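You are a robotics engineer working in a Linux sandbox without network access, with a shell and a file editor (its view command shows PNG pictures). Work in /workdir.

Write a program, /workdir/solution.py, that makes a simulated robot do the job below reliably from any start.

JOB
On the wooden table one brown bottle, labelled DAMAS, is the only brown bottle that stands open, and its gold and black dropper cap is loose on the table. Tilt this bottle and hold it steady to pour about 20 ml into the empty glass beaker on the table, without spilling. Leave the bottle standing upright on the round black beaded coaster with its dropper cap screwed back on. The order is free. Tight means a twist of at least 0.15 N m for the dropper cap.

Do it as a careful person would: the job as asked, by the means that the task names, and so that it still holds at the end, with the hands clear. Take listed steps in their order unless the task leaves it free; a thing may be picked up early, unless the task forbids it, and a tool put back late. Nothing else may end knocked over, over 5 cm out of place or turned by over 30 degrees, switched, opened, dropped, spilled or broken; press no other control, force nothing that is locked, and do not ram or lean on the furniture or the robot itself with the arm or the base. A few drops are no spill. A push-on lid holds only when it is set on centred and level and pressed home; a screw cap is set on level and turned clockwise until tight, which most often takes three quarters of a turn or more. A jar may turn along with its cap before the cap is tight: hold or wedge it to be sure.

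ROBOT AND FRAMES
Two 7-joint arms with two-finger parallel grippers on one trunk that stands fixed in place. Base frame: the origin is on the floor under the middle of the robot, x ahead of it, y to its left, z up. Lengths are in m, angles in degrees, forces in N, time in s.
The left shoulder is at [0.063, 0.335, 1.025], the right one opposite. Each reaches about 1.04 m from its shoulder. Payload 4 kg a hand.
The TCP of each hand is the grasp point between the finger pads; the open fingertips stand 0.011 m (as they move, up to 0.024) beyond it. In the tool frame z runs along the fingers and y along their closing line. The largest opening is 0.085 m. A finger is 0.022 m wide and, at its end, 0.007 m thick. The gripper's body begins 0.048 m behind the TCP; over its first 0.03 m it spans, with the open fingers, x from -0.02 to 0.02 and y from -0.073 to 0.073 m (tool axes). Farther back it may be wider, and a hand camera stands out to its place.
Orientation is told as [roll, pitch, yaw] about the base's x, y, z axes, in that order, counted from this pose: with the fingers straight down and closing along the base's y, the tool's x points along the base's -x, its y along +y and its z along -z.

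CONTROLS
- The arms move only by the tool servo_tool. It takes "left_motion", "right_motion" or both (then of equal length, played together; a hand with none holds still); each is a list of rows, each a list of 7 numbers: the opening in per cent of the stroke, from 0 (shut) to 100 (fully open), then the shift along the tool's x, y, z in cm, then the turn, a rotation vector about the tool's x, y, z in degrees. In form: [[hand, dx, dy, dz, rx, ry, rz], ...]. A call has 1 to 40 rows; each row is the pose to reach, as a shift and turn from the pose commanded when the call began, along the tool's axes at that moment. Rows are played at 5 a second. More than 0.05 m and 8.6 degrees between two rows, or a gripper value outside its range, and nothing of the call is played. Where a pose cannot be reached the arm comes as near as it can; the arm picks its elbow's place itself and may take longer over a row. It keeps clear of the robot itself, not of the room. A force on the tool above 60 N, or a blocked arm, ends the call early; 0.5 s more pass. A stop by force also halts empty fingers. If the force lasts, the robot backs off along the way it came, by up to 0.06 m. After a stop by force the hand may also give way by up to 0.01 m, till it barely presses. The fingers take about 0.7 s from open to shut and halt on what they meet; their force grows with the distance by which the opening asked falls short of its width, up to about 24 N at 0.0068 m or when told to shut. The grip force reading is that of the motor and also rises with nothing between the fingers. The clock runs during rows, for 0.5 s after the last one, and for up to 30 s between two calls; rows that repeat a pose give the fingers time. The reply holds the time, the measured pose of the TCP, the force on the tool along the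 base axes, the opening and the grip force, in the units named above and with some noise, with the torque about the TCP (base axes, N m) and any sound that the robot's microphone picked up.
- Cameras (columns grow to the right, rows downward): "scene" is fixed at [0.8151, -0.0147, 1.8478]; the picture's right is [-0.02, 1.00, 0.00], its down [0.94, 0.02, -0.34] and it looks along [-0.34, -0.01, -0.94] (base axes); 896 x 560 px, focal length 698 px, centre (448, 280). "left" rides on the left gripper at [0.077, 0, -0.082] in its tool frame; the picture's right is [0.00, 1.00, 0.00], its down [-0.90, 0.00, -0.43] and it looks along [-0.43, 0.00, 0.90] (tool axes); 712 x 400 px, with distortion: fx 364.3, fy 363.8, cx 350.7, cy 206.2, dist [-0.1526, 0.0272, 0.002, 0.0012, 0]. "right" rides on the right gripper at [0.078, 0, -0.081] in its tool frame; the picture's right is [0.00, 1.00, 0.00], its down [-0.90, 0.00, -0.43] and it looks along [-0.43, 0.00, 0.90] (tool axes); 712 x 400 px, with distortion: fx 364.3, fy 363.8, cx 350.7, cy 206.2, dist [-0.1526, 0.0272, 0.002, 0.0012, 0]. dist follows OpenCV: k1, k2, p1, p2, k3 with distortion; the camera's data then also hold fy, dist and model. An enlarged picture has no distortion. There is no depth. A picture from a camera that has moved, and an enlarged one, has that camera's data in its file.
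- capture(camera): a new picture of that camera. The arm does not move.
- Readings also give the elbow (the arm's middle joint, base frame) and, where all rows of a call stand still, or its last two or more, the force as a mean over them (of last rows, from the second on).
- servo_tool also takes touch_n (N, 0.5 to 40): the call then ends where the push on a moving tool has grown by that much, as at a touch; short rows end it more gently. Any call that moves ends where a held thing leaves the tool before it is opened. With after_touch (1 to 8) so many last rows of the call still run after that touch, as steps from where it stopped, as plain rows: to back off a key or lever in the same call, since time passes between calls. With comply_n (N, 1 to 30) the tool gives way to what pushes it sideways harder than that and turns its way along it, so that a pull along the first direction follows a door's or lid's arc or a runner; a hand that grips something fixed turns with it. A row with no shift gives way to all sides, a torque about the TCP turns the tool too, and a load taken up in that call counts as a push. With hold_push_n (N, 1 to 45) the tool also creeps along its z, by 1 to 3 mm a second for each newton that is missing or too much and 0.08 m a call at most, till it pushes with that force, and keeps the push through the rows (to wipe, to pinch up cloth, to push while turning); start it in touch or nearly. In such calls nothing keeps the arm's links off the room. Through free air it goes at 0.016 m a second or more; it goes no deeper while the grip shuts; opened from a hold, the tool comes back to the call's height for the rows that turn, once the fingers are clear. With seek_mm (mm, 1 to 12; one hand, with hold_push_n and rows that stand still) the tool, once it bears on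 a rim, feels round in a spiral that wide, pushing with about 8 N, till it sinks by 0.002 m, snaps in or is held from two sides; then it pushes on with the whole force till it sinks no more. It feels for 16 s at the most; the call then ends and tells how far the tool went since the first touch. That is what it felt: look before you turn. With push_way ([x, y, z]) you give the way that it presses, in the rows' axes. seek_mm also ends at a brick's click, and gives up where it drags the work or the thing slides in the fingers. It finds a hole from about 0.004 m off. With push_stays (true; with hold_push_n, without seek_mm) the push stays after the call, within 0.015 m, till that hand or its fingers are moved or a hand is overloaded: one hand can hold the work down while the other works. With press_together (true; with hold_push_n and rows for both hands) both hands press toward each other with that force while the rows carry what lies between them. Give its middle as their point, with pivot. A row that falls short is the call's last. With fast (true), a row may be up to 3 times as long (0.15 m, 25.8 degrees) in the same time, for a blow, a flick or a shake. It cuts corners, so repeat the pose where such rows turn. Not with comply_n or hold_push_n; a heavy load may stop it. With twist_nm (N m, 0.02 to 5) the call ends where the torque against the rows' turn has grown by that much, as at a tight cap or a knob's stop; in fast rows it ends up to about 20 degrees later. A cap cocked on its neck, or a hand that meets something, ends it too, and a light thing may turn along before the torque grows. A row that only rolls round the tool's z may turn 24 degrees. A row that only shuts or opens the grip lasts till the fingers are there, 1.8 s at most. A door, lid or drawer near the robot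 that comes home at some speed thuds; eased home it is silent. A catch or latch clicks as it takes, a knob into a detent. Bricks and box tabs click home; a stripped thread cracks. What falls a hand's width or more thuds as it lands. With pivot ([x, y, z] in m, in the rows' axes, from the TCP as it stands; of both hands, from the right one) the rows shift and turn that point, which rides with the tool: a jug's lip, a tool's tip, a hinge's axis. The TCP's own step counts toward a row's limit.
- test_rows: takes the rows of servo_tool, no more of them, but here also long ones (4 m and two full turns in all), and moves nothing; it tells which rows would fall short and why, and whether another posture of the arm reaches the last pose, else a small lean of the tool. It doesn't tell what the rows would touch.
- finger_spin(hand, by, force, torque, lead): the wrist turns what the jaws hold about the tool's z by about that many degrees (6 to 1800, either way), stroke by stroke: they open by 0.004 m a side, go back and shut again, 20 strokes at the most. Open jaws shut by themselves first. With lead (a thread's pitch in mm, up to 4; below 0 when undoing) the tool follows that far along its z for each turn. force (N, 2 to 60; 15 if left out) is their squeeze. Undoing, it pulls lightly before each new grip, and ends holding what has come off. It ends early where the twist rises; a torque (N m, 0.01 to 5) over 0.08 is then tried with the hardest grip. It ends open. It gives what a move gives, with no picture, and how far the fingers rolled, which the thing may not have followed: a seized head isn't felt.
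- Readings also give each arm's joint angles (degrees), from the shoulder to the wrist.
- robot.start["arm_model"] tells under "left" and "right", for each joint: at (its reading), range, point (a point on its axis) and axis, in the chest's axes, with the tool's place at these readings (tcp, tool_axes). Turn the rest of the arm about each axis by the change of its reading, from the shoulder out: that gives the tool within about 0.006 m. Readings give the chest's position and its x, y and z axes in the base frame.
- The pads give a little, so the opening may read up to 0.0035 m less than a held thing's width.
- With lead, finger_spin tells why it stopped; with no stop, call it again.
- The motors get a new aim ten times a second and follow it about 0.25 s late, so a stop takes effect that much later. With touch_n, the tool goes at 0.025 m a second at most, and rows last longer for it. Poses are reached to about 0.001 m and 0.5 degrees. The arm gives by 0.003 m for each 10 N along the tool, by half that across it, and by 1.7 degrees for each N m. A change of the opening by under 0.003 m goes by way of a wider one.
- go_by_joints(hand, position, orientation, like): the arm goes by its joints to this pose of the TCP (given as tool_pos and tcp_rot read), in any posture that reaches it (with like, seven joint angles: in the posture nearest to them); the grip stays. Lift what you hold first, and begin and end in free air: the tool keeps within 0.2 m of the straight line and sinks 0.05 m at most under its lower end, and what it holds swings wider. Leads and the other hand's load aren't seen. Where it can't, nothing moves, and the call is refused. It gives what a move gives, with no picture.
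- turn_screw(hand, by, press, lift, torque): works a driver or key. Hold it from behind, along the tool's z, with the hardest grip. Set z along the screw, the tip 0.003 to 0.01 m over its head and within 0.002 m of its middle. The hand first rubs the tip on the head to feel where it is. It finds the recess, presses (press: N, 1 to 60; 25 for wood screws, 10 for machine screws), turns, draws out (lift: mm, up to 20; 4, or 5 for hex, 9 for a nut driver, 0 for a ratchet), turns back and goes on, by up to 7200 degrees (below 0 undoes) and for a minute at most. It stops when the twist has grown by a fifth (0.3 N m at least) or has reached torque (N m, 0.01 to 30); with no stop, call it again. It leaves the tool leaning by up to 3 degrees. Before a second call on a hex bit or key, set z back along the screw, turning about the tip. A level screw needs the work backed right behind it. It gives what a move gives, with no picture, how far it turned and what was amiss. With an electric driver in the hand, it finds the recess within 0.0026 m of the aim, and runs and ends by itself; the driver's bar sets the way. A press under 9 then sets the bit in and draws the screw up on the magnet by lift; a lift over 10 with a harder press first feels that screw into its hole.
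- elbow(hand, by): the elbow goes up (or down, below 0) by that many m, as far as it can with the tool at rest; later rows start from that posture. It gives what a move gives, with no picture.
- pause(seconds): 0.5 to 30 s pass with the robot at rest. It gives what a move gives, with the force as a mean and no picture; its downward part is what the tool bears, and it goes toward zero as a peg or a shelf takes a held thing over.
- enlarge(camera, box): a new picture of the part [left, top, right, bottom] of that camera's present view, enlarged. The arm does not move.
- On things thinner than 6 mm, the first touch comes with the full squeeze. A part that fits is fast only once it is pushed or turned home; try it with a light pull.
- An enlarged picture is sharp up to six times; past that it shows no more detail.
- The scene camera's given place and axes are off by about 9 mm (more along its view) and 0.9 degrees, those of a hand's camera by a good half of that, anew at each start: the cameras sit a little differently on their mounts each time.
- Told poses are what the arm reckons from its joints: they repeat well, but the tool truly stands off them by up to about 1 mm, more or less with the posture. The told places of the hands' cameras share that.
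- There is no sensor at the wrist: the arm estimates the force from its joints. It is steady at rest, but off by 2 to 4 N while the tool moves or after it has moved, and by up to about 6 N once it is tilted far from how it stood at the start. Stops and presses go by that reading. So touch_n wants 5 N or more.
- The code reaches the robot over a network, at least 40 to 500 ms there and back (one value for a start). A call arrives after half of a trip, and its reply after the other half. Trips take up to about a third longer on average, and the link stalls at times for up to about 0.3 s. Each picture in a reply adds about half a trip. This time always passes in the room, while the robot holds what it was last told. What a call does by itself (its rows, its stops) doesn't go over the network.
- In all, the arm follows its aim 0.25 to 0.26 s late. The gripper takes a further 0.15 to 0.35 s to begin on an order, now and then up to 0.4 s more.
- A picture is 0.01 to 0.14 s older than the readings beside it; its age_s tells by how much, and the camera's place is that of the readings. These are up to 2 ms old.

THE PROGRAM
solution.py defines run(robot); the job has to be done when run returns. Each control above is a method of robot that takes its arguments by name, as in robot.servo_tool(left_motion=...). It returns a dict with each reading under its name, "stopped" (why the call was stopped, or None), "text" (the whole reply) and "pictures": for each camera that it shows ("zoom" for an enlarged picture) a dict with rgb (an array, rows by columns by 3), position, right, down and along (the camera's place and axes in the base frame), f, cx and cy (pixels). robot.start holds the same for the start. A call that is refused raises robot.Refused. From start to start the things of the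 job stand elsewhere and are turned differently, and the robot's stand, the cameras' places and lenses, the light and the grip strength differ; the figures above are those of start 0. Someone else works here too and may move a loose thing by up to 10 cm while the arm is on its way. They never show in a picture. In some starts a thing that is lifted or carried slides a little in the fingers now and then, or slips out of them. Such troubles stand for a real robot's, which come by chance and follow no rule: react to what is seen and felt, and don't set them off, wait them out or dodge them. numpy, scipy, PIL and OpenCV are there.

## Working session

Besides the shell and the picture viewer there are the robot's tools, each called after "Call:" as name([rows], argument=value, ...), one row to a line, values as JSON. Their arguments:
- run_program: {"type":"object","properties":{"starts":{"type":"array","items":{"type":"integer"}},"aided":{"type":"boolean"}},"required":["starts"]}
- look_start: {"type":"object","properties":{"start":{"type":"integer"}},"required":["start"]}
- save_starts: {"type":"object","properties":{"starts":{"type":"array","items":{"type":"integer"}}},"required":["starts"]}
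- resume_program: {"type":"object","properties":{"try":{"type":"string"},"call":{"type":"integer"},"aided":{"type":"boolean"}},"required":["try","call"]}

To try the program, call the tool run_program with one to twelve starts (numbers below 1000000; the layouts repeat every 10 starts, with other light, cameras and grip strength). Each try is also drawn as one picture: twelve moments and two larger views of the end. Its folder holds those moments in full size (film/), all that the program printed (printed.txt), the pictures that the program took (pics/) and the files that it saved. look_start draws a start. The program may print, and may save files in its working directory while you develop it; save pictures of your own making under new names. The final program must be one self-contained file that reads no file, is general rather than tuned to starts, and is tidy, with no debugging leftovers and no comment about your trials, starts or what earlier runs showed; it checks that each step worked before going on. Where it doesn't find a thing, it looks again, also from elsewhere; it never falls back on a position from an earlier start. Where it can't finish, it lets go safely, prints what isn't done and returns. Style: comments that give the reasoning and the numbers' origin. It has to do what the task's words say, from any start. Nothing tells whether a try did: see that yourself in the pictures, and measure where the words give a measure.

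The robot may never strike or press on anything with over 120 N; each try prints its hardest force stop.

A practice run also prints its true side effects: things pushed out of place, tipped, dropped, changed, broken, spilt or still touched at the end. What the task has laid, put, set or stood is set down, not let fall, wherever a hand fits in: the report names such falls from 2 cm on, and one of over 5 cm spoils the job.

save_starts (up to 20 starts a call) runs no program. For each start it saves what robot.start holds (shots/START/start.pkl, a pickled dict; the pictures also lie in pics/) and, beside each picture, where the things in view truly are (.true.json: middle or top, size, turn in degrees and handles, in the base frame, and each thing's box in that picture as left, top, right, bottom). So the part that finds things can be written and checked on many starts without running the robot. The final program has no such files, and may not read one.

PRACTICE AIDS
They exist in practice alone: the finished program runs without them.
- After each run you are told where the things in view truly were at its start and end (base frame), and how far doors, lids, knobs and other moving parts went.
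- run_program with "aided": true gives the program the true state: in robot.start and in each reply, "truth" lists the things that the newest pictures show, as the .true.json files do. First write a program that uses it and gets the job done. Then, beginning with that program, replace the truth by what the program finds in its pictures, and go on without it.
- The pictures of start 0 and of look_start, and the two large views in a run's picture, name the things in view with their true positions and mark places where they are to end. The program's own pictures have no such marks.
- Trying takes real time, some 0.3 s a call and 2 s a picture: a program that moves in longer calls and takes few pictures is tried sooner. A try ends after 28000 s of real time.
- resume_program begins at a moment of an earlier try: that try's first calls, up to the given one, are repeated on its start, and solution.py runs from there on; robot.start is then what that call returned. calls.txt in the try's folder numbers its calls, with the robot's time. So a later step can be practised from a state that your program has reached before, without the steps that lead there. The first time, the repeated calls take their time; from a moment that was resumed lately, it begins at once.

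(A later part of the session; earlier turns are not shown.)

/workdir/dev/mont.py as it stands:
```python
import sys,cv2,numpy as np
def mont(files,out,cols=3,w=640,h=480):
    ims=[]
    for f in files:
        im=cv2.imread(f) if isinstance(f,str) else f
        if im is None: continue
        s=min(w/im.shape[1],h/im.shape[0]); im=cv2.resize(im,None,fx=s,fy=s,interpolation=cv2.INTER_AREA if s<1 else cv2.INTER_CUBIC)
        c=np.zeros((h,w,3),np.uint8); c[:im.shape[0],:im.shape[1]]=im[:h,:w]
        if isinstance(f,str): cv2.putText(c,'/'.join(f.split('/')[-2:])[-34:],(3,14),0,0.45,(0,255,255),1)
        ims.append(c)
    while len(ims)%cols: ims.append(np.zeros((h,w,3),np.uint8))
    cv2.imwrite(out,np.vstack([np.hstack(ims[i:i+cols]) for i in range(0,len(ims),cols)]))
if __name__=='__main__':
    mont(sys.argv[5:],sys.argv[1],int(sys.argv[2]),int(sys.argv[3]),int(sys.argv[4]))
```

```bash
cd /workdir; cat dev/src/40_overhead.py dev/src/50_hand.py
```

```text
class Overhead:
    """The scene picture redrawn as a plan of all that the arms can reach, 1 mm to a pixel."""

    CORNER = np.array([0.40, -0.60])
    SIZE = (600, 1200)

    def __init__(self, view, table):
        self.view, self.table = view, table
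        plan, seen = self.plan(0.0)
        # The wood is warmer in colour than the floor under any light; the chairs are warmer still.
        warmth = cv2.GaussianBlur(plan[..., 0] - plan[..., 2], (0, 0), 3)
        lit = seen & (plan.mean(-1) > np.median(plan.mean(-1)[seen]) - 0.5)
        floor, wood = np.percentile(warmth[lit], [10, 75])
        for _ in range(5):
            warm = warmth > (floor + wood) / 2
            floor, wood = np.median(warmth[lit & ~warm]), np.median(warmth[lit & warm])
        bare = (lit & (np.abs(warmth - wood) < 0.55 * (wood - floor))).astype(np.uint8)
        bare = cv2.morphologyEx(bare, cv2.MORPH_OPEN, np.ones((9, 9), np.uint8))
        _, patches, stats, _ = cv2.connectedComponentsWithStats(bare)
        self.bare = (patches == 1 + stats[1:, cv2.CC_STAT_AREA].argmax()).astype(np.uint8)
        self.top = cv2.fillConvexPoly(np.zeros_like(bare), cv2.convexHull(cv2.findNonZero(self.bare)), 1)
        self.wood = np.median(plan[self.bare > 0], axis=0)

    def place(self, row, column, height=0.0):
        return np.stack(np.broadcast_arrays(self.CORNER[0] + row / 1000, self.CORNER[1] + column / 1000,
                                            self.table + height), -1)

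    def plan(self, height):
        """Log colours on the level plane this far above the table, and where it is in view."""
        pixels = self.view.pixels(self.place(*np.indices(self.SIZE), height))
        return np.log(self.view.sample(pixels) + 8), self.view.shows(pixels)

    @staticmethod
    def ring(inner, outer):
        reach = int(outer) + 1
        radius = np.hypot(*np.mgrid[-reach:reach + 1, -reach:reach + 1])
        return ((radius >= inner) & (radius <= outer)).astype(np.uint8)

    def around(self, image, inner, outer):
        """Mean over a ring (radii in mm) about each pixel."""
        ring = self.ring(inner, outer)
        return cv2.filter2D(image, -1, ring / ring.sum())

    def find(self, name, hands=()):
        """The pose of a thing on the table and how well it matches (about 1 at best).

        hands are points on the robot: its black grippers must not pass for a dark thing.
        """
        height = {"bottle": SHOULDER_HEIGHT, "beaker": BEAKER_HEIGHT,
                  "coaster": COASTER_FLOOR, "cap": COLLAR_RADIUS}[name]
        plan, seen = self.plan(height)
        tone = (plan - self.wood).astype(np.float32)
        grey = tone.mean(-1)
        dark = np.clip(-grey / 0.4 - 0.75, 0, 1)
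        if name == "coaster":
            score = self.around(dark, 0, 55) - self.around(dark, 67, 77)
        elif name == "bottle":
            score = self.around(dark, 0, 21) - self.around(dark, 28, 36)
        elif name == "cap":
            # The collar is gold with pale streaks, and the bulb a dark blob 20 mm from its middle.
            gold = np.clip((tone[..., 1] - tone[..., 2]) / 0.12 - 0.5, 0, 1)
            gold = cv2.morphologyEx(gold, cv2.MORPH_CLOSE, np.ones((11, 11), np.uint8))
            bulb = self.around(dark, 0, 7) - self.around(dark, 11, 17)
            score = np.minimum(self.around(gold, 0, 15) - self.around(gold, 20, 28),
                               cv2.dilate(bulb, self.ring(17, 23)))
        else:
            # From above the glass shows only by its rim, a dark line 2 mm wide.
            line = cv2.morphologyEx(cv2.GaussianBlur(grey, (0, 0), 0.7), cv2.MORPH_BLACKHAT,
                                    np.ones((7, 7), np.uint8))
            line = np.clip(line / 0.25, 0, 1)
            score = (self.around(line, 24.5, 26.5) - self.around(line, 29, 33) / 2
                     - self.around(line, 18, 22) / 2 - self.around(dark, 0, 20))
        allowed = seen & (self.top > 0)
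        if len(hands):
            eye = self.view.camera.at
            cast = eye + (hands - eye) * ((self.table + height - eye[2]) / (hands[:, 2:] - eye[2]))
            cover = np.zeros(self.SIZE, np.uint8)
            for row, column in np.round((cast[:, :2] - self.CORNER) * 1000).astype(int):
                cv2.circle(cover, (int(column), int(row)), 12, 1, -1)
            allowed &= cover == 0
        row, column = np.unravel_index(np.where(allowed, score, -1).argmax(), self.SIZE)
        pose, match = Pose(self.place(row, column)), score[row, column]
        if name == "cap":
            heading = max(range(0, 360, 3), key=lambda heading: cv2.getRectSubPix(
                bulb, (1, 1), tuple(([row, column] + 20 * bearing(heading)[:2])[::-1]))[0, 0])
            pose = Pose(pose.at + COLLAR_RADIUS * Z, turn(Z, heading) @ turn(Y, 90))
        return pose, float(match) if allowed[row, column] else 0.0

    def open_places(self, margin):
        """Places on the table, 10 mm apart, with nothing but bare wood within margin."""
        room = cv2.distanceTransform(np.pad(self.bare, 1), cv2.DIST_L2, 5)[1:-1, 1:-1]
        rows, columns = np.nonzero(room[::10, ::10] > 1000 * margin)
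        return self.place(10 * rows, 10 * columns)


# ---------------------------------------------------------------- hands

class Unfinished(Exception):
    """A step of the job can't be completed."""


class Slipped(Exception):
    """A held thing has left the fingers."""


def box(x, y, z):
    """Points about 12 mm apart on the faces of a box, from its limits in mm."""
    ticks = [np.linspace(low, high, int(high - low) // 12 + 2) for low, high in (x, y, z)]
    points = np.stack(np.meshgrid(*ticks), -1).reshape(-1, 3)
    return points[np.isin(points[:, 0], x) | np.isin(points[:, 1], y) | np.isin(points[:, 2], z)] / 1000


# The hand's motor block, camera and wrist in its tool frame.
BODY = np.vstack([box((-55, 55), (-20, 20), (-115, -75)), box((55, 95), (-45, 45), (-110, -78)),
                  box((-42, 75), (-45, 45), (-310, -115))])
WRIST = 0.31                # from the TCP back to the wrist's joints
STRETCH = (0.243, 0.735)    # least and greatest distance from shoulder to wrist, by the arm's model
STROKE = 0.085
# Metres and degrees to a row; servo_tool takes up to 0.05 and 8.6.
BRISK, CAREFUL, SLOW = (0.04, 7.0), (0.025, 5.0), (0.012, 3.0)


def route(start, stops, pace):
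    """One pose to a row from start through the stops, easing in and out."""
    poses = [start, *stops]
    marks = np.cumsum([0] + [max(np.linalg.norm(b.at - a.at) / pace[0], a.degrees_to(b) / pace[1], 1e-6)
                             for a, b in zip(poses, poses[1:])])
    count = int(np.ceil(marks[-1])) + 2
    speed = np.minimum(np.minimum(np.arange(count) + 1, count - np.arange(count)), 3)
    path = []
    for mark in marks[-1] * np.cumsum(speed) / speed.sum():
        leg = min(np.searchsorted(marks, mark), len(stops)) - 1
        path.append(poses[leg].toward(poses[leg + 1], (mark - marks[leg]) / (marks[leg + 1] - marks[leg])))
    return path


class Hand:
    """One arm with its gripper and camera. Both hands share the dict of latest readings."""

    def __init__(self, robot, name, readings):
        self.robot, self.name, self.readings = robot, name, readings
        self.side = 1 if name == "left" else -1     # the arms are mirror images
        self.shoulder = np.array([0.063, 0.335 * self.side, 1.025])
        self.opening = 100.0
        self.mount = Pose()
        self.holds, self.load = None, None   # the held thing's name and its pose in the tool frame

    def call(self, control, **arguments):
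        reply = getattr(self.robot, control)(**arguments)
        self.readings.update(reply)
        return reply

    def reading(self, what):
        return self.readings[f"{self.name}_{what}"]

    @property
    def pose(self):
        axes = Rotation.from_euler("xyz", self.reading("tcp_rot"), degrees=True).as_matrix()
        return Pose(self.reading("tool_pos"), axes @ np.diag([-1.0, 1.0, -1.0]))

    def slack(self, pose):
        """How far the wrist is from the nearer end of its reach at this pose."""
        stretch = np.linalg.norm(pose.backed(WRIST).at - self.shoulder)
        return min(stretch - STRETCH[0], STRETCH[1] - stretch)

    def bulk(self):
        """Points on the hand and on what it holds, in the tool frame."""
        half = 500 * self.reading("width")
        side = np.vstack([box((-11, 11), (half, half + 16), (-30, 24)),
                          box((-20, 20), (0, 56 + 0.4 * half), (-90, -30))])
        load = [self.load.carry(cloud[::4]) for cloud, _ in SHAPES.get(self.holds, [])]
        return np.vstack([BODY, side, side * [1, -1, 1], *load])

    def play(self, rows, **options):
        """Plays rows of (shift in cm, turn in degrees); returns why they were stopped, if so."""
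        rows = [[self.opening, *map(float, row)] for row in rows]
        stopped = self.call("servo_tool", **{f"{self.name}_motion": rows}, **options)["stopped"]
        if self.holds and self.reading("width") < GRIP_WIDTH[self.holds] - 0.007:
            name, self.holds = self.holds, None
            raise Slipped(name)
        return stopped

    def follow(self, path, **options):
        # 22 rows at the briskest pace turn less than 180 degrees, where rotation vectors wrap.
        for first in range(0, len(path), 22):
            back = self.pose.inverse()
            steps = [back @ pose for pose in path[first:first + 22]]
            stopped = self.play([[*100 * step.at, *Rotation.from_matrix(step.axes).as_rotvec(degrees=True)]
                                 for step in steps], **options)
            if stopped:
                return stopped
        return None

    def go(self, *stops, pace=BRISK, rest=1):
        """Moves through the stops, and rests there for some rows so that the arm has settled."""
        for _ in range(2):
            stopped = self.follow(route(self.pose, stops, pace) + [stops[-1]] * rest)
            if np.linalg.norm(self.pose.at - stops[-1].at) < 0.004 and self.pose.degrees_to(stops[-1]) < 2:
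                return
            if stopped:
                break
            stops = stops[-1:]
        raise Unfinished(f"the {self.name} hand can't get to {stops[-1].at.round(3)} ({stopped})")

    def press_down(self, depth):
        """Sinks by up to depth, 10 mm a second; true if it met something on the way."""
        start = self.pose
        # 6 N is just above the error of the force estimate while the arm moves.
        return bool(self.follow([start + -sunk * Z for sunk in np.arange(0.002, depth + 0.001, 0.002)],
                                touch_n=6))

    def twist_to(self, axes):
        """The roll that leaves only a swing to these axes, the way that the last joint allows."""
        *_, z, w = Rotation.from_matrix(self.pose.axes.T @ axes).as_quat()
        joint = self.side * self.reading("joint angles")[6]
        return (joint + 2 * np.degrees(np.arctan2(z, w)) + 180) % 360 - 180 - joint

    def roll_for(self, axes):
        degrees = self.twist_to(axes)
        calls = int(abs(degrees) // 170) + 1
        for _ in range(calls if abs(degrees) > 20 else 0):
            ticks = np.linspace(0, degrees / calls, int(abs(degrees) / calls // 22) + 2)
            self.play([[0, 0, 0, 0, 0, tick] for tick in (*ticks[1:], ticks[-1])])

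    def open_to(self, width):
        self.opening, self.holds = 100 * width / STROKE, None
        self.play([[0] * 6])

    def grasp(self, name, pose):
        """Shuts on a thing at this pose; true if the fingers stop at its width."""
        self.open_to(0)
        if abs(self.reading("width") - GRIP_WIDTH[name]) > 0.004:
            return False
        self.holds, self.load = name, self.pose.inverse() @ pose
        return True

    def view(self):
        return View(self.call("capture", camera=self.name)["pictures"][self.name], self.mount)

    def close_up(self, view, points):
        """An enlarged picture of the part of view that holds these points."""
        pixels = view.pixels(points)
        limits = np.clip([pixels.min(axis=0) - 8, pixels.max(axis=0) + 8], 0, view.size).astype(int)
        reply = self.call("enlarge", camera=self.name, box=limits.ravel().tolist())
        return View(reply["pictures"]["zoom"], self.mount)

    def calibrate(self, picture):
        """Finds how the camera really sits from where the open fingers show in its picture."""
        view, tool = View(picture), self.pose
        right, down, along = view.camera.axes.T
        seen, _ = search(view, PADS, tool, grid(0.012, 0.0015, right, down, 2 * along), 3)
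        seen, support = refine(view, PADS, seen, view.camera.axes.T, view.camera.axes.T, (6, 5, 4, 3, 2, 2))
        self.mount = view.camera.inverse() @ tool @ seen.inverse() @ view.camera
        return support.mean() > 0.4
```

```bash
cd /workdir; cat dev/src/60_bench.py dev/src/70_gauge.py
```

```text
# ---------------------------------------------------------------- the table

TRIES = 4
# The least match in a plan, and the least share of an outline on edges, that count as found.
LEAST_MATCH = {"bottle": 0.55, "beaker": 0.3, "coaster": 0.6, "cap": 0.45}
LEAST_SUPPORT = {"bottle": 0.33, "beaker": 0.3, "coaster": 0.3, "cap": 0.3}


def points_of(name, pose):
    return pose.carry(np.vstack([cloud for cloud, _ in SHAPES[name]]))


def best_fit(name, fits):
    """Of fits from ever wider searches the nearest, unless a wider one is clearly better; or None."""
    best, least = None, LEAST_SUPPORT[name]
    for pose, support in fits:
        if support.mean() > least:
            best, least = pose, support.mean() + 0.05
    return best


class Bench:
    """The two hands, what is known of the table, and the ways to look and move over it."""

    def __init__(self, robot):
        self.robot = robot
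        readings = dict(robot.start)
        self.left, self.right = Hand(robot, "left", readings), Hand(robot, "right", readings)
        self.table = 0.94           # a first guess; the first close look at the bottle measures it
        self.scene_error = None     # what that same look adds to the scene camera's places
        self.things = {}

    def hand_points(self):
        return np.vstack([hand.pose.carry(hand.bulk()) for hand in (self.left, self.right)])

    def look_down(self, y):
        """A plan of the table from the left hand, high before it, whose camera then looks down."""
        left = self.left
        goal = Pose([0.46, y, self.table + 0.32], attitude(-35, 55))
        self.travel(left, goal @ Pose(axes=turn(Z, -left.twist_to(goal.axes))))
        left.roll_for(goal.axes)
        return Overhead(left.view(), self.table)

    def note(self, plan, names, error=0.0):
        """Takes the places of these things from a plan; returns those that it doesn't show."""
        missing = []
        for name in names:
            pose, match = plan.find(name, self.hand_points())
            if match > LEAST_MATCH[name]:
                self.things[name] = pose + error
            else:
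                missing.append(name)
        return missing

    def survey(self, *names):
        """Finds things from above: with the scene camera, and else with the left hand's."""
        picture = self.robot.capture(camera="scene")["pictures"]["scene"]
        error = np.zeros(3) if self.scene_error is None else self.scene_error
        names = self.note(Overhead(View(picture), self.table), names, error)
        for y in (0.28, 0.1):
            if names and not self.left.holds:
                names = self.note(self.look_down(y), names)
        if names:
            raise Unfinished(f"can't find the {' and the '.join(names)}")

    def sight(self, hand, name, sharp=False):
        """Measures a thing on the table with a hand's camera; false if it isn't seen.

        With sharp, an enlarged picture settles the last millimetre.
        """
        view, shape = hand.view(), SHAPES[name]
        swing = 16 if name == "cap" else 0
        # First within the scene camera's error, then as far as someone may have moved it.
        pose = best_fit(name, [fit(view, shape, self.things[name], reach, (X, Y), Z, swing)
                               for reach in (0.01, 0.035, 0.12)])
        if pose is None:
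            return False
        if sharp:
            view = hand.close_up(view, points_of(name, pose))
            pose, _ = refine(view, shape, pose, (X, Y), [Z] if swing else [])
        if self.scene_error is None:
            pose, _ = refine(view, shape, pose, (X, Y, Z), reaches=(6, 5, 4, 3, 2, 2))
            self.scene_error = (pose.at - self.things[name].at) * [1, 1, 0]
            shift = self.scene_error + (pose.at[2] - self.table) * Z
            self.things = {other: place + shift for other, place in self.things.items()}
            self.table = pose.at[2]
        self.things[name] = pose
        return True

    def check_load(self, hand, sharp=False):
        """Measures how the held thing sits in the fingers, in case it has slid."""
        view, tool, shape = hand.view(), hand.pose, SHAPES[hand.holds]
        x, y, z = tool.axes.T
        # Between two flat pads it can only shift along them or swing about the closing line.
        pose = best_fit(hand.holds, [fit(view, shape, tool @ hand.load, reach, (x, z), y, swing, loose=True)
                                     for reach, swing in ((0.003, 0), (0.02, 0), (0.02, 20))])
        if pose is None:
            return False
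        if sharp:
            view = hand.close_up(view, points_of(hand.holds, pose))
            pose, _ = refine(view, shape, pose, (x, y, z), (x, y, z))
        hand.load = tool.inverse() @ pose
        return True

    def clearance(self, hand, poses, spare=()):
        """The least gap between a hand with its load and the table or the things on it."""
        bulk = hand.bulk()
        points = np.vstack([pose.carry(bulk) for pose in poses])
        gap = points[:, 2].min() - self.table
        for name, pose in self.things.items():
            if name in (*spare, self.left.holds, self.right.holds):
                continue
            # Each thing counts as an upright post, the lying cap as a row of them.
            radius, top = {"bottle": (BOTTLE_RADIUS, BOTTLE_HEIGHT), "beaker": (BEAKER_RADIUS, BEAKER_HEIGHT),
                           "coaster": (COASTER_RADIUS, COASTER_HEIGHT), "cap": (COLLAR_RADIUS, 0.029)}[name]
            for along in (0.015, -0.015, -0.05, -0.085) if name == "cap" else (0,):
                side = np.linalg.norm(points[:, :2] - pose.carry(along * Z)[:2], axis=1) - radius
                gap = min(gap, np.maximum(side, points[:, 2] - pose.at[2] - top).min())
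        return gap

    def travel(self, hand, goal, pace=BRISK):
        """Goes to a pose on the lowest way that keeps 20 mm from everything, or as much as its ends do."""
        start = hand.pose
        need = min(0.02, self.clearance(hand, [start, goal]) - 0.002)
        for top in min(start.at[2], goal.at[2]) + np.arange(0, 0.25, 0.025):
            stops = [pose + max(top - pose.at[2], 0) * Z for pose in (start, goal)] + [goal]
            if self.clearance(hand, route(start, stops, CAREFUL)) > need:
                break
        hand.go(*stops, pace=pace)

    def choose(self, hand, ways, spare=()):
        """Of several ways (lists of poses), best liked first, the first with room and reach enough."""
        def merit(way):
            return min(self.clearance(hand, way, spare), *(hand.slack(pose) for pose in way), 0.018)

        return max(ways, key=lambda way: round(merit(way), 3))

    def close_in(self, hand, name, plan, sharp=False, pace=BRISK):
        """Takes a hand toward a thing and looks at it on the way, since it may be moved meanwhile.

        plan() gives the poses to look from and, last, the goal. Returns the goal as the last look
        has placed it.
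        """
        for _ in range(TRIES):
            *stations, goal = [self.things[name].inverse() @ pose for pose in plan()]
            for station in stations:
                expected = self.things[name]
                self.travel(hand, expected @ station, pace)
                if not self.sight(hand, name, sharp and station is stations[-1]):
                    hand.go(hand.pose.backed(0.05) + 0.05 * Z)
                    self.survey(name)
                    break
                if apart(expected.at, self.things[name].at) > (0.01 if station is stations[-1] else 0.04):
                    break
            else:
                return self.things[name] @ goal
        raise Unfinished(f"can't get a steady look at the {name}")


# ---------------------------------------------------------------- the level in the beaker

BORE, BEAKER_FLOOR = 0.0239, 0.0015   # the beaker's inner radius and the height of its floor


class Gauge:
    """Reads the beaker's contents from the side, by what has changed since it was empty."""

    def __init__(self, hand, beaker):
        self.hand, self.beaker = hand, beaker
        self.whole = hand.view()
        self.empty = self.look()

    def look(self):
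        return self.hand.close_up(self.whole, self.beaker.carry(lathe((0, 25), (35, 25))))

    def millilitres(self):
        """The far edge of the surface is the highest arc with change below it and none above."""
        view = self.look()
        heights = np.arange(0, 0.034, 0.00025)
        away = heading_of(self.beaker.at - view.camera.at)
        arc = BORE * np.array([bearing(away + angle) for angle in range(-60, 61, 3)])
        points = self.beaker.at + arc + heights[:, None, None] * Z
        now, then = (np.log(each.sample(each.pixels(points), 1.0) + 10) for each in (view, self.empty))
        change = now - then
        change -= np.median(change[-24:], axis=(0, 1))
        changed = np.clip(np.abs(change).max(axis=-1) / 0.08 - 0.25, 0, 1).mean(axis=1)
        steps = [changed[max(row - 6, 0):row].mean() - changed[row:row + 12].mean()
                 for row in range(1, len(heights) - 12)]
        if max(steps) < 0.25:
            return 0.0
        return max(0.0, 1e6 * np.pi * BORE ** 2 * (heights[1 + np.argmax(steps)] - BEAKER_FLOOR))
```

```bash
cd /workdir; cat dev/src/80_job.py dev/src/90_run.py; cat dev/spy.py dev/build.py dev/vis.py
```

```text
# ---------------------------------------------------------------- the job

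WANTED_ML = 20.0
# Near level, a degree of tilt frees a wedge 41 mm wide and 100 mm long, 75 mm from the lip.
ML_PER_DEGREE = 5.5
SEATED = 0.1245     # height of the collar's middle when the cap rests on the thread
CAPPING = -35       # the left hand's heading at the bottle, square to the right hand's
STEADYING = 55


def near(liked, spread):
    """Headings up to spread from the liked one, nearest first."""
    return sorted(range(liked - spread, liked + spread + 1, 10), key=lambda heading: abs(heading - liked))


class Job(Bench):
    """The right hand handles the bottle; the left one watches the pour and handles the cap."""

    def __init__(self, robot):
        super().__init__(robot)
        self.gauge = None

    def resting_pose(self):
        """Where the right hand waits: above all things, and out of the left hand's way."""
        return Pose([0.58, -0.16, self.table + 0.22], attitude(30, 15))

    def prepare(self):
        left, right = self.left, self.right
        for hand in (left, right):
            if hand.reading("width") < STROKE - 0.001 or not hand.calibrate(
                    self.robot.start["pictures"][hand.name]):
                hand.open_to(STROKE)
                hand.calibrate(hand.call("capture", camera=hand.name)["pictures"][hand.name])
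        self.survey("bottle", "beaker", "coaster", "cap")
        # The wrist must bend the other way to hold the hand level, which takes a move by joints.
        rest = self.resting_pose()
        right.roll_for(rest.axes)
        angles = Rotation.from_matrix(rest.axes @ np.diag([-1.0, 1.0, -1.0])).as_euler("xyz", degrees=True)
        right.go(Pose(rest.at + [-0.08, 0, 0.04], attitude(30, 55)))
        right.call("go_by_joints", hand="right", position=rest.at.tolist(), orientation=angles.tolist(),
                   like=[-10, 10, 0, 125, 40, -35, -30])
        right.go(rest)
        left.roll_for(attitude(-55, 45, 180))

    # ------------------------------------------------------------ the bottle

    def take_bottle(self, liked, low=False):
        """Grips the bottle from the side.

        Tipped by 15 degrees the hand's motor block passes over the coaster. The low grip is for
        capping: it keeps the hand's camera under the other hand's knuckles.
        """
        right = self.right
        height, pitch, short = (0.062, 6, 0.004) if low else (0.067, 15, 0.0)

        def plan():
            goals = [Pose(self.things["bottle"].at + height * Z, attitude(heading, pitch)).backed(short)
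                     for heading in near(liked, 10 if low else 40)]
            return self.choose(right, [[goal.backed(0.13) + 0.02 * Z, goal.backed(0.065), goal]
                                       for goal in goals], spare=["bottle"])

        for _ in range(TRIES):
            right.open_to(STROKE)
            right.go(self.close_in(right, "bottle", plan), pace=SLOW)
            if right.grasp("bottle", self.things["bottle"]) and self.check_load(right):
                return
            self.release(right)
        raise Unfinished("can't get hold of the bottle")

    def release(self, hand):
        if hand.holds:
            self.things[hand.holds] = Pose((hand.pose @ hand.load).at)
        hand.open_to(STROKE)
        hand.go(hand.pose.backed(0.07), pace=CAREFUL)

    def bottle_at(self, foot, heading):
        """The right hand's pose that has the bottle upright with its foot there."""
        inside = self.right.load.inverse()
        return Pose(foot, turn(Z, heading - heading_of(inside.axes[:, 2]))) @ inside

    def lift_bottle(self, height):
        right = self.right
        right.go(right.pose + height * Z, pace=SLOW)
        self.check_load(right)

    def set_bottle_down(self, foot, heading):
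        """Lowers the bottle till it stands, from a pose just above foot."""
        right = self.right
        self.check_load(right)
        right.go(self.bottle_at(foot + 0.006 * Z, heading), pace=SLOW)
        if not right.press_down(0.03):
            raise Unfinished("nothing bears the bottle")
        self.release(right)

    # ------------------------------------------------------------ pouring

    def pouring_pose(self, heading, tilt):
        """The bottle leans to the hand's left, with its lip 8 mm short of the beaker's middle.

        Level, the lip is 25 mm over the rim and the bottle's belly 10 mm. While the bottle is
        steeper, the lip stays higher and farther back, or the lower finger would meet the glass.
        """
        spout, steep = bearing(heading + 90), np.cos(np.radians(tilt))
        lip = (self.things["beaker"].at - (0.008 + 0.1 * max(steep - 0.3, 0)) * spout
               + (BEAKER_HEIGHT + 0.025 + BOTTLE_HEIGHT * max(steep - 0.15, 0)) * Z)
        upright = self.bottle_at(-BOTTLE_HEIGHT * Z - NECK_RADIUS * spout, heading)
        return Pose(lip, turn(bearing(heading), -tilt)) @ upright

    def pouring_way(self):
        """From upright beside the beaker to level over it."""
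        beaker = self.things["beaker"].at
        ways = [[self.bottle_at(beaker - 0.085 * bearing(heading + 90) + 0.05 * Z, heading),
                 *(self.pouring_pose(heading, tilt) for tilt in (45, 65, 90))] for heading in near(0, 40)]
        return self.choose(self.right, ways, spare=["beaker"])

    def watching_way(self, heading):
        """The left camera, under its hand, faces the bottle's mouth and looks 20 degrees down."""
        ways = []
        for side in near(heading - 55, 20):
            axes = attitude(side, 45, 180)
            eye = self.things["beaker"].at - 0.27 * bearing(side) + 0.11 * Z
            ways.append([Pose(eye - axes @ [0.077, 0, -0.082], axes)] * 2)
        return self.choose(self.left, ways)

    def pour(self):
        left, right = self.left, self.right
        if not right.holds:
            self.take_bottle(30)
            self.lift_bottle(0.04)
        for _ in range(TRIES):
            expected, waiting = self.things["beaker"], self.pouring_way()[0]
            heading = round(heading_of(waiting.axes[:, 2]))
            self.travel(right, waiting, CAREFUL)
            left.roll_for(attitude(heading - 55, 45, 180))
            self.close_in(left, "beaker", lambda: self.watching_way(heading), sharp=True)
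            if apart(expected.at, self.things["beaker"].at) < 0.025:
                break
        else:
            raise Unfinished("the beaker doesn't stay in place")
        self.check_load(right)
        tilt = 68.0
        right.go(*(self.pouring_pose(heading, angle) for angle in (45, 57, tilt)), pace=CAREFUL)
        self.check_load(right)
        self.sight(left, "beaker", sharp=True)
        self.gauge = self.gauge or Gauge(left, self.things["beaker"])
        poured = 0.0
        while poured < WANTED_ML - 1.2 and tilt < 100:
            tilt += np.clip(0.85 * (WANTED_ML - poured) / ML_PER_DEGREE, 0.3, 2.5)
            right.go(self.pouring_pose(heading, tilt), pace=SLOW, rest=10 if poured else 4)
            poured = self.gauge.millilitres()
            print(f"tilt {tilt:.1f}: {poured:.1f} ml")
        right.go(self.pouring_pose(heading, tilt - 12), pace=SLOW, rest=8)
        poured = self.gauge.millilitres()
        print(f"The beaker holds about {poured:.1f} ml.")
        right.go(*(self.pouring_pose(heading, angle) for angle in (60, 45)), waiting, pace=CAREFUL)

    # ------------------------------------------------------------ capping

    def park_bottle(self):
        """Stands the bottle on bare table where the left hand can reach it from above."""
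        left, right = self.left, self.right
        if not right.holds:
            self.take_bottle(30)
            self.lift_bottle(0.04)
        plan = self.look_down(0.28)
        self.note(plan, ["cap"])
        cap = self.things["cap"]
        places = plan.open_places(BOTTLE_RADIUS + 0.018)
        # The left hand's knuckles need 0.1 m beside the cap; the right hand needs room behind.
        aside = np.abs((places - cap.at) @ np.cross(cap.axes[:, 2], Z)) > 0.11
        places = sorted(places[aside], key=lambda place: apart(place, [0.57, 0.25]))
        for place in places[:200]:
            above = Pose(place + 0.16 * Z, attitude(CAPPING, 90))
            steady = Pose(place + 0.075 * Z, attitude(STEADYING, 6))
            if left.slack(above) > 0.02 and self.clearance(right, [steady.backed(0.1), steady]) > 0.004:
                break
        else:
            raise Unfinished("no room on the table to cap the bottle")
        self.travel(right, self.bottle_at(place + 0.03 * Z, STEADYING), CAREFUL)
        self.set_bottle_down(place, STEADYING)
        if not self.sight(right, "bottle"):
            raise Unfinished("the bottle isn't standing where it was set")
        self.travel(right, self.resting_pose())

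    def take_cap(self):
        """Grips the collar from the bulb's side, 50 degrees below level, 7 mm from the fingertips.

        Rolled over, that grip holds the tube upright in full view of the hand's camera.
        """
        left = self.left

        def plan():
            cap = self.things["cap"]
            goal = Pose(cap.at, attitude(heading_of(-cap.axes[:, 2]), 50)).backed(0.0165)
            return [goal.backed(0.11), goal.backed(0.045), goal]

        for _ in range(TRIES):
            left.open_to(0.06)
            left.roll_for(plan()[0].axes)
            left.go(self.close_in(left, "cap", plan, sharp=True), pace=SLOW)
            if left.grasp("cap", self.things["cap"]):
                left.go(left.pose + 0.03 * Z, pace=SLOW)
                return
            left.open_to(0.06)
            left.go(left.pose.backed(0.07))
        raise Unfinished("can't get hold of the cap")

    def cap_at(self, height, back=0.0):
        """The left hand's pose that has the cap upright, its collar this far over the bottle's foot."""
        inside = self.left.load.inverse()
        collar = self.things["bottle"].at + height * Z - back * bearing(CAPPING)
        return Pose(collar, turn(Z, CAPPING - heading_of(inside.axes[:, 2]))) @ inside

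    def fit_cap(self):
        left, right = self.left, self.right
        clear = BOTTLE_HEIGHT + TUBE_LENGTH + 0.02
        self.take_cap()
        self.travel(left, Pose(self.cap_at(clear + 0.01, 0.09).at, attitude(CAPPING, 40)), CAREFUL)
        left.roll_for(self.cap_at(clear).axes)
        left.go(self.cap_at(clear, 0.09), pace=CAREFUL)
        self.take_bottle(STEADYING, low=True)
        for _ in range(TRIES):
            self.check_load(left, sharp=True)
            self.sight(left, "bottle", sharp=True)
            left.go(self.cap_at(clear), self.cap_at(clear - 0.01), pace=CAREFUL)
            if not left.follow(route(left.pose, [self.cap_at(SEATED + 0.028)], (0.005, 3)), touch_n=6):
                self.check_load(left, sharp=True)
                self.sight(left, "bottle", sharp=True)
                left.go(self.cap_at(SEATED + 0.018), pace=SLOW)
                left.press_down(0.026)
                height = (left.pose @ left.load).at[2] - self.table
                print(f"collar at {height:.4f}")
                if height < SEATED + 0.004:
                    left.open_to(0.06)
                    self.things["cap"] = Pose(self.things["bottle"].at + SEATED * Z)
                    return
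            left.go(self.cap_at(clear), self.cap_at(clear, 0.09), pace=SLOW)
        raise Unfinished("the cap doesn't go onto the neck")

    def screw_cap(self):
        left = self.left
        # From above, the fingertips end level with the collar's lower edge, clear of the shoulder.
        collar = Pose(self.things["bottle"].at + (SEATED + 0.0135) * Z, attitude(CAPPING, 90, 180))
        left.go(collar + 0.004 * Z, pace=CAREFUL)
        left.go(collar, pace=SLOW)
        for _ in range(TRIES):
            reply = left.call("finger_spin", hand="left", by=900, force=24, torque=0.3, lead=2.5)
            print(reply["fingers rolled"], reply["stopped"])
            if reply["stopped"]:
                break
        left.open_to(STROKE)
        left.go(left.pose + 0.03 * Z, pace=CAREFUL)

    # ------------------------------------------------------------ the coaster

    def shelve_bottle(self):
        left, right = self.left, self.right
        plan = self.look_down(0.12)
        self.things.pop("cap", None)
        self.note(plan, ["coaster", "beaker"])
        if not right.holds:
            self.take_bottle(30)
        self.lift_bottle(0.035)
        for _ in range(TRIES):
            expected = self.things["coaster"]
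            foot = expected.at + COASTER_FLOOR * Z
            ways = [[self.bottle_at(foot + 0.025 * Z, heading), self.bottle_at(foot, heading),
                     self.bottle_at(foot, heading).backed(0.07)] for heading in near(40, 40)]
            hover = self.choose(right, ways, spare=["coaster"])[0]
            self.travel(right, hover, CAREFUL)
            if not self.sight(left, "coaster"):
                self.survey("coaster")
            if apart(expected.at, self.things["coaster"].at) < 0.01:
                break
        self.set_bottle_down(self.things["coaster"].at + COASTER_FLOOR * Z, heading_of(hover.axes[:, 2]))
        right.go(right.pose.backed(0.03) + 0.1 * Z)
        left.view()


def run(robot):
    job = Job(robot)
    for step in (job.prepare, job.pour, job.park_bottle, job.fit_cap, job.screw_cap, job.shelve_bottle):
        step()
# ---- development shim
import pickle, time, traceback, base64, os
np.set_printoptions(precision=4, suppress=True, linewidth=200)
_NAMES={'bottle':'dropper bottle','beaker':'glass beaker','coaster':'beaded black coaster','cap':'dropper cap'}
_MID={'bottle':0.0635,'beaker':0.0365,'coaster':0.0105,'cap':-0.0368}
class Spy:
    def __init__(s,robot,n=0):
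        s.r=robot; s.start=robot.start; s.Refused=robot.Refused; s.n=n; s.truth={}; s.t0=time.time(); s.log=[]; s.t=0; s.keep('start',{},robot.start)
    def keep(s,name,args,rep):
        for t in rep.get('truth') or []: s.truth[t['name']]=t
        s.t=rep.get('time_s',s.t)
        r={k:v for k,v in rep.items() if k not in('pictures','text')}
        r['pictures']={c:{k:v for k,v in p.items() if k!='rgb'} for c,p in (rep.get('pictures') or {}).items()}
        if 'sound' in rep.get('text',''): print('   SOUND',[l for l in rep['text'].split('\n') if 'sound' in l])
        if rep.get('stopped'): print('   stop',s.n,rep['stopped'][:110])
        s.log.append(dict(n=s.n,name=name,args=args,rep=r,wall=time.time()-s.t0))
    def save(s): pickle.dump(s.log,open('log.pkl','wb'))
    def __getattr__(s,name):
        def f(**k):
            rep=getattr(s.r,name)(**k); s.n+=1; s.keep(name,k,rep); return rep
        return f
    def err(s,name,pose):
        t=s.truth.get(_NAMES[name])
        return None if t is None else np.round(1000*(pose.carry(_MID[name]*Z)-t['centre']),1)
    def true(s,name):
        t=s.truth[_NAMES[name]]; c=np.array(t['centre'],float)
        if name=='cap': return Pose(c-0.0368*bearing(t['yaw']+90),turn(Z,t['yaw']+270)@turn(Y,90))
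        return Pose([c[0],c[1],t['foot_top_z'][0]])
def _state(job):
    P=lambda p: None if p is None else (p.at.tolist(),p.axes.tolist())
    return dict(table=float(job.table),scene_error=None if job.scene_error is None else job.scene_error.tolist(),things={k:P(v) for k,v in job.things.items()},
      hands={h.name:dict(opening=h.opening,mount=P(h.mount),holds=h.holds,load=P(h.load)) for h in(job.left,job.right)},
      extra={k:v for k,v in job.__dict__.items() if isinstance(v,(bool,int,float,str))})
def _restore(job,d):
    P=lambda p: None if p is None else Pose(p[0],np.array(p[1]))
    job.__dict__.update(d['extra']); job.table=d['table']; job.scene_error=None if d['scene_error'] is None else np.array(d['scene_error']); job.things={k:P(v) for k,v in d['things'].items()}
    for h in(job.left,job.right):
        e=d['hands'][h.name]; h.opening=e['opening']; h.mount=P(e['mount']); h.holds=e['holds']; h.load=P(e['load'])
_plain_run=run
def run(robot):
    spy=Spy(robot,_RESUME['n'] if _RESUME else 0); sup=[]; marks=[]
    f0=fit
    def fit1(*a,**k):
        r=f0(*a,**k); sup.append(r[1].round(2).tolist()); return r
    globals()['fit']=fit1
    def watch(meth):
        m0=getattr(Bench,meth)
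        def g(self,hand,*a,**k):
            sup.clear(); st=_state(self); n0=spy.n; c0=time.process_time(); ok=m0(self,hand,*a,**k)
            name=a[0] if meth=='sight' else hand.holds
            pose=self.things[name] if meth=='sight' else hand.pose@hand.load
            e=spy.err(name,pose)
            spy.log.append(dict(name='@'+meth,n=n0+1,hand=hand.name,thing=name,before=st,after=_state(self),ok=ok,err=e,truth=spy.truth.get(_NAMES[name])))
            print(f'  [{n0+1} {spy.t:.0f}s] {meth} {hand.name} {name} {ok} err {e} sup {sup} at {pose.at}',f'lean {angle_between(pose.axes[:,2],Z):.1f}/{(spy.truth.get(_NAMES[name]) or {}).get("tilt")}' if meth!='sight' else '',f'cpu {time.process_time()-c0:.2f}')
            if _ASSIST and meth=='sight' and e is not None and (not ok or np.abs(e).max()>5):
                print('   ASSISTED'); self.things[name]=spy.true(name); ok=True
                if self.scene_error is None: self.scene_error=np.zeros(3)
            return ok
        setattr(Bench,meth,g)
    watch('sight'); watch('check_load')
    n0=Bench.note
    def note(self,plan,names,*a):
        r=n0(self,plan,names,*a); print(f'  [{spy.n} {spy.t:.0f}s] note',{n:spy.err(n,self.things[n]) if n not in r else 'missing' for n in names}); return r
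    Bench.note=note
    live=[not _RESUME]
    for nm in _STEPS:
        def mk(nm,m0):
            def g(self,*a,**k):
                if not live[0]:
                    if nm!=_RESUME['step']: return
                    live[0]=True; _restore(self,_RESUME['state'])
                print(f'== {nm} after call {spy.n}, t={spy.t:.0f}, wall={time.time()-spy.t0:.0f}'); spy.log.append(dict(name='@step',step=nm,n=spy.n,state=_state(self))); spy.save()
                if nm==_STOP: raise SystemError('stop')
                return m0(self,*a,**k)
            return g
        setattr(Job,nm,mk(nm,getattr(Job,nm)))
    try: _plain_run(spy)
    except Exception: print(traceback.format_exc())
    print(f'== end after call {spy.n}, t={spy.t:.0f}, wall={time.time()-spy.t0:.0f}, began {time.strftime("%H:%M:%S",time.gmtime(spy.t0))}'); spy.save()
import glob,sys,pickle,re
a=dict(x.split('=') if '=' in x else (x,'1') for x in sys.argv[1:])
src=''.join(open(f).read() for f in sorted(glob.glob('/workdir/dev/src/*.py')))
if 'final' not in a:
    res=None
    if 'resume' in a:
        run,step=a['resume'].split(':'); log=pickle.load(open(f'/workdir/runs/{run}/log.pkl','rb'))
        e=[x for x in log if x['name']=='@step' and x['step']==step][int(a.get('k',0))]; res=dict(n=e['n'],step=step,state=e['state']); print('resume at call',e['n'])
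    steps=['prepare','pour','park_bottle','fit_cap','screw_cap','shelve_bottle']
    src+=f"\n_ASSIST={'assist' in a}\n_STOP={a.get('stop')!r}\n_STEPS={steps}\n_RESUME={res!r}\n".replace('np.float64','float')+open('/workdir/dev/spy.py').read()
    if 'extra' in a: src+=open(a['extra']).read()
open('/workdir/solution.py','w').write(src); compile(src,'s','exec'); print(len(src.split('\n')),'lines')
import os,pickle,json,sys,glob,time
sys.path.insert(0,'/workdir/dev')
from mont import mont
for _f in sorted(glob.glob('/workdir/dev/src/[0-8]*.py')): exec(compile(open(_f).read(),_f,'exec'))
np.set_printoptions(precision=4,suppress=True,linewidth=190)
def load(n):
    if os.path.exists(n+'.pkl'): p=pickle.load(open(n+'.pkl','rb'))
    else: p={k:(np.array(v) if isinstance(v,list) else v) for k,v in json.load(open(n+'.json')).items()}
    p['rgb']=cv2.cvtColor(cv2.imread(n+'.png'),cv2.COLOR_BGR2RGB); return p
def told(rep,h): return Pose(rep[h+'_tool_pos'],Rotation.from_euler('xyz',rep[h+'_tcp_rot'],degrees=True).as_matrix()@np.diag([-1.,1,-1]))
def draw(view,items,k=2,box=None,gamma=0.7):
    im=cv2.resize((255*(view.rgb/255)**gamma).astype(np.uint8)[...,::-1].copy(),None,fx=k,fy=k,interpolation=cv2.INTER_CUBIC)
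    allu=[]
    for shape,pose,col in items:
        e=Outline(view,shape,pose); u=view.pixels(pose.carry(e.points)); allu.append(u)
        for a in u*k-.5:
            if np.abs(a).max()<1e4: cv2.circle(im,(int(a[0]*8),int(a[1]*8)),6,col,-1,cv2.LINE_AA,3)
    if box is not None:
        u=np.vstack(allu); lo=np.clip(u.min(0)-box,0,view.size-2); hi=np.clip(u.max(0)+box,lo+2,view.size)
        im=im[int(lo[1]*k):int(hi[1]*k),int(lo[0]*k):int(hi[0]*k)]
    return im
def calib(pic,T,S=None):
    S=S or PADS; v=View(pic); c=v.camera.axes.T
    p,sc=search(v,S,T,grid(0.012,0.0015,c[0],c[1],2*c[2]),3)
    q,sup=refine(v,S,p,c,c,reaches=(6,5,4,3,2,2))
    return v.camera.inverse()@T@q.inverse()@v.camera,sup
def six(d): return np.r_[d.at*1000,Rotation.from_matrix(d.axes).as_rotvec(degrees=True)]
NAMES={'bottle':'dropper bottle','beaker':'glass beaker','coaster':'beaded black coaster','cap':'dropper cap'}
def true_pose(name,t):
    c=np.array(t['centre'],float)
    if name=='cap': 
        a=bearing(t['yaw']+90); return Pose(c-0.0368*a,turn(Z,t['yaw']+270)@turn(Y,90))
    return Pose([c[0],c[1],t['foot_top_z'][0]])
def layout(i):
    T={}
    for j in (i%10,i%10+10):
        d=json.load(open(f'/workdir/shots/{j}/pics/000_scene.true.json')); d=d['things'] if isinstance(d,dict) else d
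        T.update({t['name']:t for t in d})
    return {n:true_pose(n,T[m]) for n,m in NAMES.items()}

def P_(p): return None if p is None else Pose(p[0],np.array(p[1]))
class Run:
    def __init__(s,name):
        s.dir=f'/workdir/runs/{name}/'; s.log=pickle.load(open(s.dir+'log.pkl','rb')); s.calls={e['n']:e for e in s.log if e['name'][0]!='@'}
        s.events=[e for e in s.log if e['name'][0]=='@']; st=[e.get('state') or e.get('after') for e in s.events if e.get('state') or e.get('after')][-1]
        s.mount={h:P_(st['hands'][h]['mount']) for h in('left','right')}; s.mount['scene']=Pose(); s.table=st['table']; s.first=min(s.calls)
    def pic(s,n):
        e=s.calls[n]; (c,p),=e['rep']['pictures'].items(); ns=[k for k,x in s.calls.items() if x['name'] in('capture','enlarge')]; fs=sorted(glob.glob(s.dir+'pics/*.png'),key=lambda f:int(os.path.basename(f).split('_')[0])); f=fs[len(fs)-len(ns)+ns.index(n)]; assert f.endswith(c+'.png'),(f,c)
        return {**p,'rgb':cv2.cvtColor(cv2.imread(f),cv2.COLOR_BGR2RGB)}
    def view(s,n): return View(s.pic(n),s.mount[s.calls[n]['args']['camera']])
    def tool(s,n,h):
        while h+'_tool_pos' not in s.calls[n]['rep']: n-=1
        return told(s.calls[n]['rep'],h)
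    def truth(s,n,name):
        while n>=s.first:
            for t in s.calls[n]['rep'].get('truth') or []:
                if t['name']==NAMES[name]: return t
            n-=1
def sheet(ims,cols,f='/tmp/w/a.png',w=None,labels=None):
    w=w or 1900//cols; h=max(int(i.shape[0]*w/i.shape[1]) for i in ims); h=min(h,int(w*1.3)); out=[]
    for k,i in enumerate(ims):
        q=min(w/i.shape[1],h/i.shape[0]); r=cv2.resize(i,None,fx=q,fy=q,interpolation=cv2.INTER_AREA)[:h,:w]; c=np.zeros((h,w,3),np.uint8); c[:r.shape[0],:r.shape[1]]=r
        if labels: cv2.putText(c,str(labels[k]),(4,16),0,0.55,(0,255,255),2)
        out.append(c)
    while len(out)%cols: out.append(0*out[0])
    cv2.imwrite(f,np.vstack([np.hstack(out[i:i+cols]) for i in range(0,len(out),cols)]))
```

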